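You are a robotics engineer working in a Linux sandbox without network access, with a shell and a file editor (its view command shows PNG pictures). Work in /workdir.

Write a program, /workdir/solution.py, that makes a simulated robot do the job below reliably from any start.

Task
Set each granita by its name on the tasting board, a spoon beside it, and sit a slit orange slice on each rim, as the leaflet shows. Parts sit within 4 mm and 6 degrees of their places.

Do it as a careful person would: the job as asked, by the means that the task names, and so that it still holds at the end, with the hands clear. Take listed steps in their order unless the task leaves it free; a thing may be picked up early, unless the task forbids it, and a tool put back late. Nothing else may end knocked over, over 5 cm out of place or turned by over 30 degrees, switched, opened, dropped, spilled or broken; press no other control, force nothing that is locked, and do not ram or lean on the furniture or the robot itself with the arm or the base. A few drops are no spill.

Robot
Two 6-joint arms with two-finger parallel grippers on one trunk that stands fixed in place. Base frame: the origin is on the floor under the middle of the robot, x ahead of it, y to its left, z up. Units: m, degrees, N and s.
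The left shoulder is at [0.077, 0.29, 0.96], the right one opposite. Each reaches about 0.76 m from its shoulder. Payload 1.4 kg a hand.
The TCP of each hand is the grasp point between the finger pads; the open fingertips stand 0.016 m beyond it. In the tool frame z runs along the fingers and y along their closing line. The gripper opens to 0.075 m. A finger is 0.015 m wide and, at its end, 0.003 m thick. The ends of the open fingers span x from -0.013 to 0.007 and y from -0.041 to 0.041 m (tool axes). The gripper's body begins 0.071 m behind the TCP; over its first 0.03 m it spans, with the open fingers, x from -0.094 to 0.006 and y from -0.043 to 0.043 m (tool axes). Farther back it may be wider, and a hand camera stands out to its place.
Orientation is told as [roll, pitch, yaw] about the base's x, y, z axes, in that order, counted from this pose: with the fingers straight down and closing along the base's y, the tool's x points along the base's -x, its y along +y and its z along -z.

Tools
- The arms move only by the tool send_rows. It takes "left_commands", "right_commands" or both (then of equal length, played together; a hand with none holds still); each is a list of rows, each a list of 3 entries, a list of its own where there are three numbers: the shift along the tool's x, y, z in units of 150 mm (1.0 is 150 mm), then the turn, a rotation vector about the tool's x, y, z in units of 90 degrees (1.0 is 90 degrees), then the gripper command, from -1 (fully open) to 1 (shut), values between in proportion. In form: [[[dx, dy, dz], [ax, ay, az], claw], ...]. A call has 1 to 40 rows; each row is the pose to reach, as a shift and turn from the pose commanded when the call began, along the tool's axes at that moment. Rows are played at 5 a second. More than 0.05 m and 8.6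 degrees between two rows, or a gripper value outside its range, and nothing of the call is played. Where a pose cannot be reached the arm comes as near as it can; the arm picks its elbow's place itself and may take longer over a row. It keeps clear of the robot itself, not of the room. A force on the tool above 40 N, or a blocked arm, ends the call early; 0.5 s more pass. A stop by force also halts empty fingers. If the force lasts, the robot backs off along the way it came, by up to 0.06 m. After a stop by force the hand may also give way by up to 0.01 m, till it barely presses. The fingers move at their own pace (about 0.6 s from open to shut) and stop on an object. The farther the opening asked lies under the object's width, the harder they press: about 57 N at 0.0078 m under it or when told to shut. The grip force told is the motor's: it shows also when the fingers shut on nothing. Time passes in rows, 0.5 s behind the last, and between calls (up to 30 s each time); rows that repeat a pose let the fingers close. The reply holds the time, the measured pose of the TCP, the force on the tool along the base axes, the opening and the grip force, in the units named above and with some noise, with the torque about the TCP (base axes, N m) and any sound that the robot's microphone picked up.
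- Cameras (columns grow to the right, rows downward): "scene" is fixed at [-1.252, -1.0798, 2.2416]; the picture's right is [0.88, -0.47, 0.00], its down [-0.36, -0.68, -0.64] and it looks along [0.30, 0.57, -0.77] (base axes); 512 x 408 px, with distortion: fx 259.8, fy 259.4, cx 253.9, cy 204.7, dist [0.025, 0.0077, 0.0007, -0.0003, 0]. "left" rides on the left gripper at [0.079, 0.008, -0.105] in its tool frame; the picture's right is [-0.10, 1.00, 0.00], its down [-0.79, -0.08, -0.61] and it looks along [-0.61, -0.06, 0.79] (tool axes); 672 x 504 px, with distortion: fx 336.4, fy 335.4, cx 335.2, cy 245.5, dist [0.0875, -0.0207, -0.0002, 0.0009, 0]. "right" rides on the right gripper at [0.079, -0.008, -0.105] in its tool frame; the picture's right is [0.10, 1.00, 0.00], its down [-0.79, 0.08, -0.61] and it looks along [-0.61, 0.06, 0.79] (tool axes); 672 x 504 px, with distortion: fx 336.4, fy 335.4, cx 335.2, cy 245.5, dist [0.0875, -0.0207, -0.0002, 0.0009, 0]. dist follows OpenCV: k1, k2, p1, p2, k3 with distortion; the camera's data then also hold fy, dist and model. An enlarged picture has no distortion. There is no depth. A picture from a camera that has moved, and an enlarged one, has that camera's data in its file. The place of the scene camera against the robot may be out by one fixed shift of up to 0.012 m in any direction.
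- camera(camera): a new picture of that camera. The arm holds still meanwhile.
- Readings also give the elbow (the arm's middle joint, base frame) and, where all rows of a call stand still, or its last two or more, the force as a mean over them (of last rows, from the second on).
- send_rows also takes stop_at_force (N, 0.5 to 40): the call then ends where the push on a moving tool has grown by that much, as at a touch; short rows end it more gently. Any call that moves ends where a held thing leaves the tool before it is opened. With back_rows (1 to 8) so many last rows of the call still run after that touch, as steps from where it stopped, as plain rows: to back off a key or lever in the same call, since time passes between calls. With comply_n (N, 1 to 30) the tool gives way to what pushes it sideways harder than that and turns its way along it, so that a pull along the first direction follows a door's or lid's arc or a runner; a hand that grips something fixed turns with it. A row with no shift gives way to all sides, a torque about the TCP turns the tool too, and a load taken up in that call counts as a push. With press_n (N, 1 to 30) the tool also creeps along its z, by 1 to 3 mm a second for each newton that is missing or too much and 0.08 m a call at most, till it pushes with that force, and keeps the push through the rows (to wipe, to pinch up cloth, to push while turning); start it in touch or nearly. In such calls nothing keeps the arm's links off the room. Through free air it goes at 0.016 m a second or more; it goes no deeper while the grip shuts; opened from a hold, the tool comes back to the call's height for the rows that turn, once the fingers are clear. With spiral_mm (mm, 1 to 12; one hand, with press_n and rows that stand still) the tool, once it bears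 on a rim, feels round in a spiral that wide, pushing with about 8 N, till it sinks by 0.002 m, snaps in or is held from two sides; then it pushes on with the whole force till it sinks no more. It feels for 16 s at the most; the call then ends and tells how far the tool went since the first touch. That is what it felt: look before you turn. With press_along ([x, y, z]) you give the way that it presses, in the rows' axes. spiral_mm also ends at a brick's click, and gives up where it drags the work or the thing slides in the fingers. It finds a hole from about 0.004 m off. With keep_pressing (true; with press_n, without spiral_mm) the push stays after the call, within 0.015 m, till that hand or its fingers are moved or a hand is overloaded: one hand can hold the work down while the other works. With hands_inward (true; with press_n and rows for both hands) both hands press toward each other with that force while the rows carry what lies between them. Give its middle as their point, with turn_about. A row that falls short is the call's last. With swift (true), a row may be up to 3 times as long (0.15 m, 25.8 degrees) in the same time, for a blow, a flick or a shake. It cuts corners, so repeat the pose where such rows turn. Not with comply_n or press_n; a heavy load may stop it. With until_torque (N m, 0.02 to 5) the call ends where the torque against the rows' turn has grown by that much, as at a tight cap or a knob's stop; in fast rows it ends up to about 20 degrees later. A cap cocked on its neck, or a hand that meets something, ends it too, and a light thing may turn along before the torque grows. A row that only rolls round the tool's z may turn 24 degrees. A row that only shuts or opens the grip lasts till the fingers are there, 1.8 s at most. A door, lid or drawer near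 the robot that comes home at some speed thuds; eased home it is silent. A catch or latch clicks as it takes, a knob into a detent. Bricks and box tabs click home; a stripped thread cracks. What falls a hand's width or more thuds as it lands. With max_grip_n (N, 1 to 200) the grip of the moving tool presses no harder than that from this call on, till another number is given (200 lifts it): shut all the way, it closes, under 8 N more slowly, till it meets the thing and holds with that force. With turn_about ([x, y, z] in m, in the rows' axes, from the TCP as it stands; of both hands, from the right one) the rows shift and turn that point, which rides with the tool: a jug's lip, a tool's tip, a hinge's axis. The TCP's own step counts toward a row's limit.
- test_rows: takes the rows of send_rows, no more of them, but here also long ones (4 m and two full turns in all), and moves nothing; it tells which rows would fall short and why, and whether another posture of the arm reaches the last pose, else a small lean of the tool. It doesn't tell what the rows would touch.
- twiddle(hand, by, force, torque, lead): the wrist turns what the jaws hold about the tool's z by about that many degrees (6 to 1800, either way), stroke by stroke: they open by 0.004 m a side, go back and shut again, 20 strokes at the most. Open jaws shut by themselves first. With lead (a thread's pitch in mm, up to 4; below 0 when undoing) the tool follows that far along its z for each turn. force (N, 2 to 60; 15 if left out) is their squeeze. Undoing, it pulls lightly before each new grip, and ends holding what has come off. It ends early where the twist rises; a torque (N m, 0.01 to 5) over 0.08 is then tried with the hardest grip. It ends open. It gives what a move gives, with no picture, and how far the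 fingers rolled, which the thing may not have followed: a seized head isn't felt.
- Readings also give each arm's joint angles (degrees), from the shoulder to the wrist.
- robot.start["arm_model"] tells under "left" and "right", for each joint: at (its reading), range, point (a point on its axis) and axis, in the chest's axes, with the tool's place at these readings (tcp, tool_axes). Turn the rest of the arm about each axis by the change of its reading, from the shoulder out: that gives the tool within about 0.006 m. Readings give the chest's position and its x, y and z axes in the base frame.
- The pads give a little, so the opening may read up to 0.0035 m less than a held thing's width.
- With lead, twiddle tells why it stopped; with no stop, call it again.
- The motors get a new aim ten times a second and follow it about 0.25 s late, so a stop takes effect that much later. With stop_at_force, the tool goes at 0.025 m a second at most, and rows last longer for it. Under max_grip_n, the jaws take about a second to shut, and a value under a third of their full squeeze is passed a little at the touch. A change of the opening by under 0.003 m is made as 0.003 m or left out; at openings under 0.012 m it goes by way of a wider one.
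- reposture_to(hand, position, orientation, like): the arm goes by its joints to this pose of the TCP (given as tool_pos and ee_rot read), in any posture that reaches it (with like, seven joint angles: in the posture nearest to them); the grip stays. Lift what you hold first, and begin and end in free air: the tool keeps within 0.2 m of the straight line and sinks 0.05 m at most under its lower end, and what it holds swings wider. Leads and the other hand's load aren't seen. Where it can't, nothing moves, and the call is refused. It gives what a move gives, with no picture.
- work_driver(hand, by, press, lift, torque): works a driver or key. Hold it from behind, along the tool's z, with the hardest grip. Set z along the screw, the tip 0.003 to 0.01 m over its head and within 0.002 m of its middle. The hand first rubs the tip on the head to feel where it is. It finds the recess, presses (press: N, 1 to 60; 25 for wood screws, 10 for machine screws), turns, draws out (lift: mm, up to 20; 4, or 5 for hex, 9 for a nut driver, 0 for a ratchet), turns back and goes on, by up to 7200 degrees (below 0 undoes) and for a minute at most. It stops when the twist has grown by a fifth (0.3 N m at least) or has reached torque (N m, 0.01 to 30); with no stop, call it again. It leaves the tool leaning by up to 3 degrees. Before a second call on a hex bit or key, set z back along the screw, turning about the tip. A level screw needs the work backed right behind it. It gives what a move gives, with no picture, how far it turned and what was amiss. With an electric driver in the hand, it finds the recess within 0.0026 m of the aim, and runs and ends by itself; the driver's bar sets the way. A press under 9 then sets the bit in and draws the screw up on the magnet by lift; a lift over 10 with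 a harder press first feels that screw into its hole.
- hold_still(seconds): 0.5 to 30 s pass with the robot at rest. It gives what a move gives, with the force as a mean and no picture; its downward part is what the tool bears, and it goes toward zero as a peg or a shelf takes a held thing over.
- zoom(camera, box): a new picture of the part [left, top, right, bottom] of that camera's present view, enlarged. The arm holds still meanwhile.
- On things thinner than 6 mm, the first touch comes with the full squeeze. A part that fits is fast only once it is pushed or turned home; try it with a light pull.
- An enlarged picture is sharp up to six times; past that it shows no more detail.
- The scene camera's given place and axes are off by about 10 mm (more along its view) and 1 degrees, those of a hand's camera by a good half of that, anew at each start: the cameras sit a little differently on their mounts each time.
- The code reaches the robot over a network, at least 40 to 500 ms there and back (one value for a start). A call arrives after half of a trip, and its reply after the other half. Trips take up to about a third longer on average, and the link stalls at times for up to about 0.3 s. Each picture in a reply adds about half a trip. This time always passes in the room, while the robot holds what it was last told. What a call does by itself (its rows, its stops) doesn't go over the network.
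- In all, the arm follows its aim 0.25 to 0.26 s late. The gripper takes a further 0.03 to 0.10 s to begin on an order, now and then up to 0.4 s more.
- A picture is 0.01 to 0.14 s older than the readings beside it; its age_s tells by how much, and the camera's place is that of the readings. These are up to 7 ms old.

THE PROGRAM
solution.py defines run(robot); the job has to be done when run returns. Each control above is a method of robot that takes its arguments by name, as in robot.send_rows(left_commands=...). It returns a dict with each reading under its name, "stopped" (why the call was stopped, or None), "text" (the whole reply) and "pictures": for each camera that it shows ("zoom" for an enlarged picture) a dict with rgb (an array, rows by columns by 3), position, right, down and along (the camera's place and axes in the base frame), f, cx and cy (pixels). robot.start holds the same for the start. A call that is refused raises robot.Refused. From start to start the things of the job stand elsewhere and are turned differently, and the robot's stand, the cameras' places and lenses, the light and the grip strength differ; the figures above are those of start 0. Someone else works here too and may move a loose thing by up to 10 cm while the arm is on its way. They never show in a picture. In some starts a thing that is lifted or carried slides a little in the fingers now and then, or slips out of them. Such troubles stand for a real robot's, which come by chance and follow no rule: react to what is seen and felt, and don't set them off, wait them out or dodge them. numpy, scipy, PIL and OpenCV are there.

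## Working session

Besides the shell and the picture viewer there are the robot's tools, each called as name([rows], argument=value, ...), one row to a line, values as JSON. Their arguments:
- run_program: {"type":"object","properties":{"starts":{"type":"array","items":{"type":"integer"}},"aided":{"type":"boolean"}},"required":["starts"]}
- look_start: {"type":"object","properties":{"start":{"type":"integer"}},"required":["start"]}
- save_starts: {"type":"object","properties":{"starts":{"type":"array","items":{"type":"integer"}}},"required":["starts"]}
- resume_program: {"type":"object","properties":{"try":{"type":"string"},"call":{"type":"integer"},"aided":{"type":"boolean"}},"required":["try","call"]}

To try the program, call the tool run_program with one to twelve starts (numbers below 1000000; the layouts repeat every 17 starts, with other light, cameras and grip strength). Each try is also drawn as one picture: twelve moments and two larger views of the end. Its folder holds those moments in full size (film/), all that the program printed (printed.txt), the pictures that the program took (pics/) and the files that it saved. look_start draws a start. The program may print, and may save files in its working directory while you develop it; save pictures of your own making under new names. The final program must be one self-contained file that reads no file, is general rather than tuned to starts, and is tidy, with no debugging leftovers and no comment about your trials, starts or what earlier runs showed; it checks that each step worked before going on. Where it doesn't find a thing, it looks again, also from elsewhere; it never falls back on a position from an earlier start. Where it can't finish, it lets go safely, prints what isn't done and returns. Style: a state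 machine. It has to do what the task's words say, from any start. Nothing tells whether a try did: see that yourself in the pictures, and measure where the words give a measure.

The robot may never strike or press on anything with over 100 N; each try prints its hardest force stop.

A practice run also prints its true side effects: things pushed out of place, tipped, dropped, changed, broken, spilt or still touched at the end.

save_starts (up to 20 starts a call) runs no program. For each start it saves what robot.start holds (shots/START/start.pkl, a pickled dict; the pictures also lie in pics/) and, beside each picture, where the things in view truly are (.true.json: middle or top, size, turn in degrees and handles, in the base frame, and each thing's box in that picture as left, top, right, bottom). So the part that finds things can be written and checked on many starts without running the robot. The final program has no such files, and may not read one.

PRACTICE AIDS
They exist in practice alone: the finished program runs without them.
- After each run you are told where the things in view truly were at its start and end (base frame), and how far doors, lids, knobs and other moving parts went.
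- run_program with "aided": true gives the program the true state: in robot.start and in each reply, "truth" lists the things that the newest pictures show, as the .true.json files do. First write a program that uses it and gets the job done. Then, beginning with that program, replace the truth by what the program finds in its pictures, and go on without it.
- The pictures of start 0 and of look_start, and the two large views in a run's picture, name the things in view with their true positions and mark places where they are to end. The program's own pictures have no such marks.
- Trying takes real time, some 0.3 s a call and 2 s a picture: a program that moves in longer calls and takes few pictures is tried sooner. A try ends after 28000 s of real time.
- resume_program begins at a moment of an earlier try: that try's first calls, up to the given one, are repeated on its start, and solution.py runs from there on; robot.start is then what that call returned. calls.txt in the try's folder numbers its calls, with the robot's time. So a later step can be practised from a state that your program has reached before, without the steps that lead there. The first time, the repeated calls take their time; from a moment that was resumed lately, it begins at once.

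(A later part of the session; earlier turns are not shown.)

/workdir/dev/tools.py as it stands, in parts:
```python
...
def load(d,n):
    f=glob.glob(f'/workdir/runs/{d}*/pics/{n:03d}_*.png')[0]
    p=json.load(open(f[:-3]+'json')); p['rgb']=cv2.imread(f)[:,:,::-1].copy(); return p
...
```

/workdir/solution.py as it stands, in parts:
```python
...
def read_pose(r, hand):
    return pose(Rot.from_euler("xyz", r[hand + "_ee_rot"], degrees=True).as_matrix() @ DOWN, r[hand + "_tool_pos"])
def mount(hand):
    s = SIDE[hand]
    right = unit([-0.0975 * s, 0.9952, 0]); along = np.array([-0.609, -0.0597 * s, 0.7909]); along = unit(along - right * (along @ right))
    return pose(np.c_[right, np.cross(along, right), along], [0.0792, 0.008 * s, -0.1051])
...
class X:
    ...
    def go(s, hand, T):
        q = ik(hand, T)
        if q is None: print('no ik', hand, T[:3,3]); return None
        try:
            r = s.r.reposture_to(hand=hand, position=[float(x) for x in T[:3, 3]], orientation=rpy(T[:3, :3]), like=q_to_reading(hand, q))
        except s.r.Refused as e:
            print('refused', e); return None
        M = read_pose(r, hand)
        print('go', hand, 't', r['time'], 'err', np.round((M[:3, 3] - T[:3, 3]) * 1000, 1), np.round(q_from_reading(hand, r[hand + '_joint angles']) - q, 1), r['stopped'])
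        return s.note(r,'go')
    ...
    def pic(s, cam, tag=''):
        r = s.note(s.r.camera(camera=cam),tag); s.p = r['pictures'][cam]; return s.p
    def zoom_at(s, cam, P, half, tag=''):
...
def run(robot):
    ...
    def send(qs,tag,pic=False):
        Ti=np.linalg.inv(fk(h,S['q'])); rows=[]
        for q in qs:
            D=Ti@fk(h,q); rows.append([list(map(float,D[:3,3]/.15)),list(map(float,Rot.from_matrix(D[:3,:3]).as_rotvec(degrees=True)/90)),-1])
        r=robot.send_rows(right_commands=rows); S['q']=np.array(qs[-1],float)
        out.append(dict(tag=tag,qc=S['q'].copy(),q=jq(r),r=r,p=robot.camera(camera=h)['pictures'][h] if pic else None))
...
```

```bash
cd /workdir; python3 t.py
```

```text
[13.77 41.29 80.01 18.72 -1.14 -1.36]
14 cmd [1.2 3. ] read [0.73 1.38] true-read [-0. -0.]
14 cmd [0.72 1.8 ] read [0.63 1.48] true-read [0.23 0.01]
14 cmd [0.36 0.9 ] read [0.53 1.48] true-read [0.35 0.04]
14 cmd [0. 0.] read [0.43 0.98] true-read [0.42 0.01]
14 cmd [-0.36 -0.9 ] read [0.13 0.78] true-read [0.41 0.  ]
14 cmd [-0.6 -1.5] read [-0.17 -0.12] true-read [ 0.49 -0.06]
14 cmd [-0.84 -2.1 ] read [-0.37 -0.52] true-read [ 0.47 -0.16]
14 cmd [-1.02 -2.55] read [-0.47 -1.12] true-read [ 0.55 -0.22]
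14 cmd [-1.2 -3. ] read [-0.77 -1.52] true-read [1.61 2.  ]
14 cmd [-1.2 -3. ] read [-0.77 -1.52] true-read [ 0.66 -0.42]
14 cmd [-0.36 -0.9 ] read [-0.47 -1.42] true-read [0.97 3.64]
14 cmd [0.12 0.3 ] read [-0.37 -1.42] true-read [1.69 0.39]
14 cmd [0.36 0.9 ] read [-0.17 -0.62] true-read [ 0.06 -0.29]
14 cmd [0.6 1.5] read [0.23 0.08] true-read [ 0.06 -0.22]
14 cmd [0.84 2.1 ] read [0.43 0.48] true-read [ 0.07 -0.13]
14 cmd [1.02 2.55] read [0.53 1.18] true-read [ 0.03 -0.1 ]
14 cmd [1.2 3. ] read [0.73 1.78] true-read [ 0.01 -0.03]
14 cmd [1.2 3. ] read [0.73 1.78] true-read [ 0.01 -0.03]
35 cmd [2.  2.5] read [1.09 0.94] true-read [0.03 0.47]
35 cmd [1.2 1.5] read [1.09 0.94] true-read [0.03 0.59]
35 cmd [0.6  0.75] read [1.09 0.84] true-read [0.05 0.76]
35 cmd [0. 0.] read [1.09 0.74] true-read [0.06 0.84]
35 cmd [-0.6  -0.75] read [0.99 0.64] true-read [-0.    0.97]
35 cmd [-1.   -1.25] read [ 0.69 -0.06] true-read [0.05 1.05]
35 cmd [-1.4  -1.75] read [ 0.19 -0.36] true-read [-0.01  1.03]
35 cmd [-1.7  -2.12] read [-0.31 -0.56] true-read [0.02 1.17]
35 cmd [-2.  -2.5] read [-0.81 -0.96] true-read [-0.04  1.24]
35 cmd [-2.  -2.5] read [-0.91 -0.96] true-read [-0.13  1.29]
35 cmd [-0.6  -0.75] read [-0.81 -0.86] true-read [2.16 2.37]
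35 cmd [0.2  0.25] read [-0.71 -0.66] true-read [-0.02  1.47]
35 cmd [0.6  0.75] read [-0.51 -0.56] true-read [-0.13  0.76]
35 cmd [1.   1.25] read [ 0.19 -0.16] true-read [-0.07  0.6 ]
35 cmd [1.4  1.75] read [0.89 0.54] true-read [-0.04  0.55]
35 cmd [1.7  2.12] read [1.09 1.04] true-read [0.03 0.6 ]
35 cmd [2.  2.5] read [1.59 1.34] true-read [0.04 0.45]
35 cmd [2.  2.5] read [1.59 1.44] true-read [0.05 0.41]
26 cmd [3. 2.] read [1.51 1.06] true-read [-0.63 -3.39]
26 cmd [1.8 1.2] read [1.51 1.16] true-read [-0.24 -3.05]
26 cmd [0.9 0.6] read [1.41 1.06] true-read [-0.07 -4.69]
26 cmd [0. 0.] read [1.41 0.86] true-read [-0.03 -3.93]
26 cmd [-0.9 -0.6] read [1.31 0.46] true-read [ 0.83 -8.72]
26 cmd [-1.5 -1. ] read [ 1.01 -0.14] true-read [ 0.48 -1.74]
26 cmd [-2.1 -1.4] read [ 0.21 -0.54] true-read [ 0.27 -0.02]
26 cmd [-2.55 -1.7 ] read [-0.19 -1.04] true-read [0.25 0.08]
26 cmd [-3. -2.] read [-0.69 -1.14] true-read [0.23 0.2 ]
26 cmd [-3. -2.] read [-0.69 -1.34] true-read [ 0.35 -2.31]
26 cmd [-0.9 -0.6] read [-0.69 -1.24] true-read [ 0.25 -2.37]
26 cmd [0.3 0.2] read [-0.59 -0.34] true-read [-0.01  0.12]
26 cmd [0.9 0.6] read [-0.59 -0.14] true-read [-0.07  0.13]
26 cmd [1.5 1. ] read [-0.29  0.06] true-read [-0.06  0.05]
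26 cmd [2.1 1.4] read [0.41 0.86] true-read [-0.02 -0.02]
26 cmd [2.55 1.7 ] read [1.01 0.96] true-read [-0.02 -0.18]
26 cmd [3. 2.] read [1.11 1.16] true-read [-0.02 -0.24]
26 cmd [3. 2.] read [1.11 1.26] true-read [-0.01 -0.24]
loop [ 0.67 -2.01  0.71  1.32  0.96  0.44]
loop [-0.23 -1.71  0.71 -1.48 -1.84  1.14]
loop [-0.23  1.49 -1.49  1.62  1.46 -1.86]
loop [ 0.57  1.89 -1.79 -1.18 -1.44  1.24]
loop [ 0.77 -1.81 -0.19  1.42  0.86  0.54]
loop [-0.33 -1.61  0.51 -1.28 -1.64  1.14]
loop [-0.23  1.49 -1.99  1.92  1.46 -1.96]
loop [ 0.47  1.69 -1.59 -1.38 -1.54  1.24]
loop [ 0.47 -1.71 -0.19  1.42  1.16  0.54]
loop [-0.13 -1.81  1.01 -1.68 -1.74  1.14]
loop [ 0.07  1.19 -1.29  1.62  1.16 -1.96]
loop [ 0.57  1.59 -1.49 -1.28 -1.34  1.14]
loop [ 0.27  1.59 -1.39 -1.38 -1.24  1.34]
wait [ 0.27  1.49 -1.29 -1.18 -1.04  0.74]
wait [ 0.27  1.49 -1.19 -1.18 -1.04  0.74]
wait [ 0.27  1.49 -1.19 -1.18 -1.04  0.74]
1 [-1.77 -1.77 -1.77 -1.77 -1.77 -1.87 -1.87 -1.87 -1.87 -2.07 -2.07 -2.17 -2.27 -2.27 -2.27 -2.27]
4 [-2.52 -3.02 -3.02 -3.32 -3.52 -3.52 -3.52 -3.52 -3.52 -4.12 -4.32 -4.32 -4.32 -4.32 -4.32 -4.32]
[[-184.1 -183.8 -184.  -184.  -183.8 -184.1 -184.2 -184.6 -184.9 -186.2 -186.1 -186.2 -187.7 -187.8 -188.  -188.1]
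 [ 861.6  862.7  862.8  863.5  864.2  864.4  864.5  864.6  864.8  866.3  866.7  866.9  866.9  867.1  867.2  867.3]]
3 [-0.71 -0.71 -1.11 -1.11 -1.11 -1.21 -1.21 -1.31 -1.31 -1.31 -1.31 -1.31 -1.31 -1.31 -1.41 -1.41]
5 [-2.36 -2.76 -2.76 -3.06 -3.06 -3.06 -3.16 -3.26 -3.26 -3.56 -3.66 -3.76 -3.76 -3.76 -4.26 -4.26]
6 [-2.84 -3.24 -3.24 -3.64 -3.64 -3.64 -4.04 -4.04 -4.04 -4.14 -4.24 -4.24 -4.24 -4.24 -4.44 -4.44]
[[-177.  -177.6 -177.3 -177.5 -177.4 -177.6 -177.7 -177.9 -177.8 -178.5 -178.8 -178.7 -178.9 -178.9 -179.5 -179.5]
 [ 868.4  868.7  870.4  870.7  870.9  871.3  871.9  872.   872.2  872.7  872.8  872.9  873.1  873.2  873.7  873.8]]
2 [ 0.11  0.01 -0.09 -0.09 -0.09 -0.09 -0.09 -0.09 -0.09 -0.19 -0.19 -0.29 -0.29 -0.39 -0.39 -0.39]
[[-174.  -174.  -174.  -174.2 -174.2 -173.9 -173.6 -173.5 -173.4 -173.4 -173.7 -173.7 -173.7 -173.7 -173.7 -173.7]
 [ 871.5  872.4  872.6  872.7  872.8  872.8  873.   873.1  873.3  873.5  873.3  874.6  874.7  874.9  875.   875. ]]
```

```bash
cd /workdir; mkdir -p src
cat > src/10_kin.py <<'E'
import itertools
import math

import cv2
import numpy as np
from scipy import ndimage
from scipy.spatial.transform import Rotation

MM = 0.001
UP = np.array([0.0, 0.0, 1.0])


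class Setback(Exception):
    """A step did not work; the state machine looks again and retries."""


# ---------------------------------------------------------------- frames

def unit(v):
    v = np.asarray(v, float)
    return v / np.maximum(np.linalg.norm(v, axis=-1, keepdims=True), 1e-12)


def rx(a):
    c, s = math.cos(math.radians(a)), math.sin(math.radians(a))
    return np.array([[1, 0, 0], [0, c, -s], [0, s, c]])


def ry(a):
    c, s = math.cos(math.radians(a)), math.sin(math.radians(a))
    return np.array([[c, 0, s], [0, 1, 0], [-s, 0, c]])


def rz(a):
    c, s = math.cos(math.radians(a)), math.sin(math.radians(a))
    return np.array([[c, -s, 0], [s, c, 0], [0, 0, 1]])


def pose(R, p=(0, 0, 0)):
    T = np.eye(4)
    T[:3, :3], T[:3, 3] = R, p
    return T


def shift(x, y, z):
    return pose(np.eye(3), (x, y, z))


def inv(T):
    return pose(T[:3, :3].T, -T[:3, :3].T @ T[:3, 3])


def carry(T, points):
    return np.asarray(points, float) @ T[:3, :3].T + T[:3, 3]


def twist(v):
    """Pose from a shift in mm and a rotation vector in degrees."""
    v = np.asarray(v, float)
    return pose(cv2.Rodrigues(np.radians(v[3:]))[0], v[:3] * MM)


def turn_of(R):
    return Rotation.from_matrix(R).as_rotvec(degrees=True)


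def gap(A, B):
    """What leads from pose A to pose B, in base axes: mm and degrees."""
    return np.r_[(B[:3, 3] - A[:3, 3]) / MM, turn_of(B[:3, :3] @ A[:3, :3].T)]


def bearing(v):
    return math.degrees(math.atan2(v[1], v[0]))


def wrap(a):
    return (a + 180) % 360 - 180


# ---------------------------------------------------------------- kinematics

SIDE = {"left": 1.0, "right": -1.0}
DOWN = np.diag([-1.0, 1.0, -1.0])
JOINT_LOW = np.array([-140, -88, 15, -88, -88, -118.0])
JOINT_HIGH = np.array([140, 118, 175, 88, 88, 118.0])
JOINT_MARGIN = np.array([3, 4, 5, 4, 4, 3.0])
UPPER_ARM, FOREARM, WRIST = 0.264, np.array([0.245, 0, 0.06]), 0.074
HAND = np.array([0.044, 0, 0.1663])


def shoulder(hand):
    return np.array([0.06, 0.3 * SIDE[hand], 0.96])


def tool_axes(heading, tilt, lean=0.0):
    """Fingers tilted from straight down toward a heading, then leant about that heading."""
    return rz(heading) @ rx(lean) @ ry(-tilt) @ DOWN


def forward(hand, q):
    swing = rz(q[0])
    pitch = ry(q[1] + q[2] + q[3] - 180)
    wrist = ([0.02, 0, 0] + ry(q[1]) @ UP * UPPER_ARM + ry(q[1] + q[2] - 90) @ FOREARM
             - pitch @ UP * WRIST)
    R = swing @ pitch @ rx(q[4]) @ rz(q[5]) @ DOWN
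    return pose(R, shoulder(hand) + swing @ wrist + R @ HAND)


def inverse(hand, T):
    """Elbow-up joint angles for a tool pose, or None beyond the arm's length."""
    w = T[:3, 3] - T[:3, :3] @ HAND - shoulder(hand)
    swing = bearing(w)
    M = rz(-swing) @ T[:3, :3] @ DOWN
    pitch = math.atan2(M[0, 2], M[2, 2])
    out = math.hypot(w[0], w[1]) - 0.02 + WRIST * math.sin(pitch)
    high = w[2] + WRIST * math.cos(pitch)
    fore = math.hypot(FOREARM[0], FOREARM[2])
    c = (out ** 2 + high ** 2 - UPPER_ARM ** 2 - fore ** 2) / (2 * UPPER_ARM * fore)
    if abs(c) > 1:
        return None
    bend = math.acos(c)
    lift = math.atan2(out, high) - math.atan2(fore * math.sin(bend), UPPER_ARM + fore * c)
    elbow = bend + math.atan2(FOREARM[2], FOREARM[0])
    q = np.degrees([0, lift, elbow, pitch + math.pi - lift - elbow,
                    math.asin(max(-1, min(1, -M[1, 2]))), math.atan2(M[1, 0], M[1, 1])])
    q[0], q[3] = swing, wrap(q[3])
    return q


def jacobian(hand, q, point=np.eye(4)):
    """Motion of a frame on the tool (mm, degrees) per degree of each joint."""
    here = forward(hand, q) @ point
    return np.array([gap(here, forward(hand, q + 0.01 * e) @ point) for e in np.eye(6)]).T / 0.01
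E
cat > src/20_arm.py <<'E'


# ---------------------------------------------------------------- one arm

OPEN = 0.075
FRICTION = np.array([0.42, 1.7, 1.15, 1.35, 1.2, 0.8])   # degrees that a moving joint trails its aim
WIND_UP = np.array([0.43, 0.06, 0.06, 0.05, 0.15, 0.1])  # share of that lag which the gears take up


class Arm:
    """Moves a soft arm by joint angles, making up for friction, sag and reading errors."""

    def __init__(self, robot, hand):
        self.robot, self.hand = robot, hand
        self.offset = np.zeros(6)    # true joint angles less the readings
        self.wind_up = WIND_UP.copy()
        self.trim = np.zeros(6)      # what the newest close look adds to the offset
        self.sag = np.zeros(6)       # lead of the aim that is not friction
        self.way = np.zeros(6)       # direction in which each joint was last sent
        self.friction = FRICTION.copy()
        self.opening = OPEN
        self.take(robot.start)
        self.aim, self.aim_known = self.read.copy(), False
        self.told_mounts = [inv(forward(hand, self.read)) @ camera_pose(robot.start["pictures"][hand])]
        self.mount = self.told_mounts[0].copy()

    def take(self, reply):
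        """Keep a reply's readings; the tool's pose sharpens the rounded joint angles."""
        s, a = SIDE[self.hand], reply[self.hand + "_joint angles"]
        self.read = np.array([-s * a[0], a[1], a[3], a[4], s * (a[5] - 90), s * a[6]])
        R = Rotation.from_euler("xyz", reply[self.hand + "_ee_rot"], degrees=True).as_matrix()
        self.sharpen(pose(R @ DOWN, reply[self.hand + "_tool_pos"]), np.eye(4), 0.04)
        self.width = reply[self.hand + "_gripper_width"]
        self.squeeze = reply[self.hand + "_finger_force"]

    def sharpen(self, told, point, spread):
        weight = 1 / np.array([0.15, 0.15, 0.15, 0.06, 0.06, 0.06])
        J = jacobian(self.hand, self.read, point) * weight[:, None]
        miss = gap(forward(self.hand, self.read) @ point, told) * weight
        self.read = self.read + np.linalg.solve(J.T @ J + np.eye(6) / spread ** 2, J.T @ miss)

    def take_picture(self, picture):
        """Bring the readings up to the moment of a picture, by the camera pose that it tells."""
        told = camera_pose(picture)
        self.told_mounts.append(inv(forward(self.hand, self.read)) @ told)
        self.sharpen(told, np.median(self.told_mounts, axis=0), 0.15)

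    def joints(self):
        return self.read + self.offset + self.trim - self.wind_up * np.clip(
            self.aim - self.read, -1.3 * FRICTION, 1.3 * FRICTION)

    def tool(self):
        return forward(self.hand, self.joints())

    def solve(self, T, margin=1.0):
        """Joint angles for a tool pose, or None if they come too near the joints' ends."""
        q = inverse(self.hand, T)
        if q is None:
            return None
        spare = np.minimum(np.minimum(q, q - self.offset) - JOINT_LOW,
                           JOINT_HIGH - np.maximum(q, q - self.offset))
        return q if (spare >= margin * JOINT_MARGIN).all() else None

    def reposture(self, q):
        """Go through free air to a posture; afterwards the commanded pose is known."""
        s, aim = SIDE[self.hand], np.clip(q - self.offset, JOINT_LOW + 1, JOINT_HIGH - 1)
        T = forward(self.hand, aim)
        like = np.array([-s * aim[0], aim[1], 0, aim[2], aim[3], 90 + s * aim[4], s * aim[5]])
        self.way = np.sign(aim - self.read)
        reply = self.robot.reposture_to(
            hand=self.hand, position=T[:3, 3].tolist(), like=like.tolist(),
            orientation=Rotation.from_matrix(T[:3, :3] @ DOWN).as_euler("xyz", degrees=True).tolist())
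        self.finish(reply, aim)

    def finish(self, reply, aim):
        self.take(reply)
        self.aim_known = not reply["stopped"]
        self.aim = aim if self.aim_known else self.read.copy()
        if reply["stopped"]:
            raise Setback(f"the {self.hand} arm was stopped: {reply['stopped']}")

    def play(self, aims, openings=None):
        """Send joint aims as rows, with steps split where a row would be too long."""
        openings = [self.opening] * len(aims) if openings is None else openings
        steps, last = [], self.aim
        for aim, opening in zip(np.clip(aims, JOINT_LOW + 0.5, JOINT_HIGH - 0.5), openings):
            d = gap(forward(self.hand, last), forward(self.hand, aim))
            n = int(max(np.linalg.norm(d[:3]) / 46, np.linalg.norm(d[3:]) / 7.6)) + 1
            steps += [(last + (aim - last) * k / n, opening) for k in range(1, n + 1)]
            last = aim
        while steps:
            base, rows = inv(forward(self.hand, self.aim)), []
            for aim, opening in steps[:40]:
                D = base @ forward(self.hand, aim)
                turn = turn_of(D[:3, :3])
                rows.append([(D[:3, 3] / 0.15).tolist(), (turn / 90).tolist(),
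                             float(np.clip(1 - 2 * opening / OPEN, -1, 1))])
                if np.linalg.norm(turn) > 80:
                    break
            aim, self.opening = steps[len(rows) - 1]
            steps = steps[len(rows):]
            self.finish(self.robot.send_rows(**{self.hand + "_commands": rows}), aim)

    def follow(self, path, rest=1):
        """Run along true joint angles, one per row, each joint led by its friction."""
        path = np.array(path)
        before = self.joints()
        aims, last = [], before
        for q in path:
            moving = np.abs(q - last) > 0.08
            self.way = np.where(moving, np.sign(q - last), self.way)
            last = np.where(moving, q, last)
            aims.append(q - self.offset - self.trim + self.sag
                        + self.way * self.friction * (1 + self.wind_up))
        idle = np.abs(path - before).max(axis=0) <= 0.08
        slack = before - self.offset - self.trim + self.sag + 0.5 * self.way * self.friction
        self.play(np.where(idle, slack, aims + aims[-1:] * rest))
        short = np.where(idle, 0, path[-1] - self.joints())
        return short

    def glide(self, poses, speed=30.0):
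        """Pass through tool poses on straight lines, easing in and out; speed in mm a row."""
        knots = [self.joints()]
        A = self.tool()
        for B in poses:
            d = gap(A, B)
            n = int(max(np.linalg.norm(d[:3]) / 8, np.linalg.norm(d[3:]) / 3)) + 1
            for k in range(1, n + 1):
                part = twist(d * k / n)
                knots.append(self.solve(pose(part[:3, :3] @ A[:3, :3], A[:3, 3] + part[:3, 3]), -0.2))
            A = B
        if any(q is None for q in knots):
            raise Setback(f"the way is beyond the {self.hand} arm's reach")
        return self.sweep(knots, speed)

    def sweep(self, knots, speed=30.0):
        """Pass through close-set postures at an even pace, easing in and out."""
        tools = [forward(self.hand, q) for q in knots]
        steps = [gap(A, B) for A, B in zip(tools, tools[1:])]
        along = np.cumsum([0] + [max(np.linalg.norm(d[:3]), 5 * np.linalg.norm(d[3:]), 1e-6)
                                 for d in steps])
        n = int(along[-1] / speed + min(3, along[-1] / 4)) + 1
        pace = np.minimum(1, np.minimum(np.arange(1, n + 1) / 3, np.arange(n, 0, -1) / 4))
        at = np.cumsum(pace) / pace.sum() * along[-1]
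        return self.follow(np.array([np.interp(at, along, j) for j in np.array(knots).T]).T)

    def swing(self, q, speed=36.0):
        """Go to a posture by the joints."""
        self.trim = np.zeros(6)
        return self.sweep(np.linspace(self.joints(), q, 12), speed)

    def settle(self, goal, within=(1.0, 1.0, 1.0), turn=1.2, point=np.eye(4), tries=8):
        """Nudge as few joints as will do until a frame on the tool is at its goal."""
        weight = 1 / np.r_[within, turn, turn, turn]
        for _ in range(tries):
            q = self.joints()
            miss = gap(forward(self.hand, q) @ point, goal) * weight
            if np.abs(miss).max() < 1:
                return True
            J = jacobian(self.hand, q, point) * weight[:, None]
            jitter = (0.13 * np.linalg.norm(J, axis=0)) ** 2
            options = []
            for used in itertools.product((0, 1), repeat=6):
                K = J * used
                step = np.linalg.solve(K.T @ K + 0.03 * np.eye(6), K.T @ miss)
                if np.abs(step).max() > 0.09:
                    options.append((np.sum((miss - J @ step) ** 2) + jitter @ used, step))
            if not options:
                return True
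            step = min(options, key=lambda option: option[0])[1]
            self.sag += np.clip(0.6 * self.follow([q + 0.6 * step, q + step]), -0.8, 0.8)
        return np.abs(gap(self.tool() @ point, goal) * weight).max() < 1

    def jaws(self, opening, force=None, rows=1):
        """Set the fingers' opening, in several rows to let go gently."""
        self.way = 0.5 * np.sign(self.way)
        if force is None:
            self.play([self.aim] * (rows + 1), list(np.linspace(self.width, opening, rows + 1)[1:]) + [opening])
            return
        self.opening = opening
        row = [[0, 0, 0], [0, 0, 0], 1 - 2 * opening / OPEN]
        self.finish(self.robot.send_rows(max_grip_n=force, **{self.hand + "_commands": [row] * 4}), self.aim)


def camera_pose(picture):
    U, _, V = np.linalg.svd(np.c_[picture["right"], picture["down"], picture["along"]])
    return pose(U @ V, picture["position"])
E
cat > dev/e5.py <<'E'
import pickle
def viewpose(arm, at, dist, elev, az=None, minz=.92, rolls=(0,-25,25,-50,50,-75,75,-100,100)):
    best=None
    for a in (range(-90,91,15) if az is None else (az-15,az,az+15)):
      for e in np.arange(elev-30,elev+11,5):
        for roll in rolls:
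          for d in (dist,dist*1.15,dist*.9):
            R=rz(a)@ry(e-90)@rz(roll)@ry(17)@DOWN
            cam=np.array(at)-d*rz(a)@ry(e)@[1,0,0]
            T=pose(R,cam-R@arm.mount[:3,3]); q=arm.solve(T,1.5)
            if q is None or T[2,3]<minz or cam[2]<minz: continue
            c=abs(e-elev)+abs(roll)*.1+abs(d/dist-1)*40+abs(q[4])*.1+(0 if az is None else abs(a-az)*.3)
            if best is None or c<best[0]: best=(c,q)
    return None if best is None else best[1]
def run(robot):
    np.set_printoptions(precision=2,suppress=True,linewidth=160)
    arms={h:Arm(robot,h) for h in SIDE}; out=[]; truth={}; log=[]
    def seen(r):
        for t in r.get('truth',[]): truth[(t['name'],round(t['centre'][0],2),round(t['centre'][1],2))]=t
    seen(robot.start)
    def get(n): return [t for k,t in truth.items() if n in k[0]]
    def pic(a,tag,at=None,half=None,box=None):
        if at is not None:
            c=carry(inv(a.tool()@a.mount),at); u,v,w=335+336*c[0]/c[2],245+336*c[1]/c[2],half/c[2]*336
            v=max(v,w*.75); u=np.clip(u,w,672-w); box=[int(u-w),int(v-w*.75),int(u+w),int(v+w*.75)]
        r=robot.zoom(camera=a.hand,box=box) if box else robot.camera(camera=a.hand)
        p=r['pictures']['zoom' if box else a.hand]; before=a.read.copy(); a.take_picture(p); seen(r)
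        out.append(dict(tag=tag,hand=a.hand,p=p,read=a.read.copy(),before=before,aim=a.aim.copy(),width=a.width,truth=r.get('truth'),box=box))
    park=lambda h:np.array([SIDE[h]*25,0,85,80,0,0.])
    try:
        for h,a in arms.items(): a.reposture(park(h))
        for h,a in arms.items():
            s=SIDE[h]
            for az in (15,-35): a.swing(np.array([s*az,15,66,78,0,0.])); pic(a,'survey')
            b=get('tasting board')[0]; B=pose(rz(b['yaw']),b['centre'][:2]+[.768]); hd=b['yaw']+90
            def go(at,*k,**kw):
                q=viewpose(a,at,*k,**kw)
                if q is None: log.append(('no view',h,k)); return False
                log.append((h,a.swing(q),a.way.copy())); return True
            if go(carry(B,[-s*.03,0,0]),.45,55,hd-s*20,rolls=(s*15,)): pic(a,'whole')
            for x,d,e,az,roll in [(.1,.3,75,None,-90),(.1,.3,70,None,90),(.14,.28,55,hd,0),(.04,.3,35,hd-s*25,0),(.14,.34,28,hd+s*10,0),(.06,.3,40,hd+s*10,-s*25)]:
                if go(carry(B,[-s*x,0,0]),d,e,az,rolls=(roll,),minz=.905): pic(a,'cal')
            for w in (.075,.04,.0):
                a.jaws(w); pic(a,'finger'); pic(a,'fingerz',box=[196,130,476,340])
            a.jaws(.075)
            for t in get('granita'):
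                if (carry(inv(B),t['centre'])[0]<0)==(h=='left') and go(t['centre'],.28,55): pic(a,'glass',t['centre'],.11)
            for t in get('spoon rest' if h=='right' else 'garnish rail')[:1]:
                for e,az in ((85,None),(55,hd+35),(55,hd-35)):
                    if go(t['centre'],.3,e,az): pic(a,'wide'); pic(a,t['name'],t['centre'],.14)
            if h=='right':
              for k in range(6):
                G=pose(tool_axes(10,45),[.55+.02*(k%2),-.25+.01*(k%3),.95-.01*k]); a.glide([G]) if k else a.swing(a.solve(G))
                e0=gap(a.tool(),G); n=0
                while n<12 and not a.settle(G,(.7,.7,.7),tries=1): n+=1
                log.append(('settle',e0,n+1,gap(a.tool(),G),a.sag.copy()))
            a.swing(park(h))
    finally:
        pickle.dump((out,list(truth.values()),log,robot.start),open('log.pkl','wb'))
E
cat src/10_kin.py src/20_arm.py dev/e5.py > solution.py
cat > dev/fake.py <<'E'
# kinematic stand-in for the robot: catches slips in the code before a real run
import pickle,numpy as np
class Fake:
    class Refused(Exception): pass
    def __init__(s,M,st=0):
        import json,glob
        s.M=M; s.start=pickle.load(open(f'/workdir/shots/{st}/start.pkl','rb'))
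        s.start['truth']=[t for f in glob.glob(f'/workdir/shots/{st}/pics/*.true.json') for t in json.load(open(f))['things']]
        s.q={h:M['Arm'](s,h).read for h in M['SIDE']}; s.m={h:M['Arm'](s,h).mount for h in M['SIDE']}; s.n=0;s.w={h:.075 for h in s.q}
    def rep(s):
        M=s.M;r={'stopped':None,'text':''};s.n+=1
        for h,q in s.q.items():
            T=M['forward'](h,q);g=M['SIDE'][h]
            r[h+'_joint angles']=[-g*q[0],q[1],0,q[2],q[3],90+g*q[4],g*q[5]];r[h+'_tool_pos']=T[:3,3];r[h+'_ee_rot']=M['Rotation'].from_matrix(T[:3,:3]@M['DOWN']).as_euler('xyz',degrees=True);r[h+'_gripper_width']=s.w[h];r[h+'_finger_force']=0
        return r
    def reposture_to(s,hand,position,orientation,like):
        M=s.M;s.q[hand]=M['inverse'](hand,M['pose'](M['Rotation'].from_euler('xyz',orientation,degrees=True).as_matrix()@M['DOWN'],position));s.c=getattr(s,'c',{});s.c[hand]=s.q[hand].copy();return s.rep()
    def send_rows(s,left_commands=None,right_commands=None,**k):
        M=s.M;h='left' if left_commands else 'right';rows=left_commands or right_commands;T=M['forward'](h,s.c[h]);last=np.zeros(6)
        assert len(rows)<=40
        for r in rows:
            v=np.r_[np.array(r[0])*150,np.array(r[1])*90];assert np.linalg.norm((v-last)[:3])<50 and np.linalg.norm((v-last)[3:])<8.6,v-last;last=v
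            s.c[h]=M['inverse'](h,T@M['twist'](v));s.q[h]=np.clip(s.q[h],s.c[h]-M['FRICTION'],s.c[h]+M['FRICTION']);s.w[h]=(1-r[2])*.0375
        return s.rep()
    def camera(s,camera,box=None):
        C=s.M['forward'](camera,s.q[camera])@s.m[camera];p=dict(s.start['pictures'][camera],position=C[:3,3],right=C[:3,0],down=C[:3,1],along=C[:3,2])
        return {'pictures':{'zoom' if box else camera:p}}
    zoom=camera
E
python3 -c "
import runpy,sys,pickle;sys.path.append('dev');from fake import *
M=runpy.run_path('solution.py')
for st in (0,1,15):
  f=Fake(M,st);M['run'](f);o,t,l,_=pickle.load(open('log.pkl','rb'));print(f.n,len(o),[x for x in l if x[0] in('no view',)],l[-1])
"; rm log.pkl
```

```text
59 46 [] ('settle', array([-0.08, -0.01, -0.06, -0.  ,  0.02,  0.  ]), 1, array([-0.08, -0.01, -0.06, -0.  ,  0.02,  0.  ]), array([0., 0., 0., 0., 0., 0.]))
59 45 [] ('settle', array([-0.08, -0.01, -0.06, -0.  ,  0.02,  0.  ]), 1, array([-0.08, -0.01, -0.06, -0.  ,  0.02,  0.  ]), array([0., 0., 0., 0., 0., 0.]))
55 40 [] ('settle', array([-0.08, -0.01, -0.06, -0.  ,  0.02, -0.  ]), 1, array([-0.08, -0.01, -0.06, -0.  ,  0.02, -0.  ]), array([0., 0., 0., 0., 0., 0.]))
```

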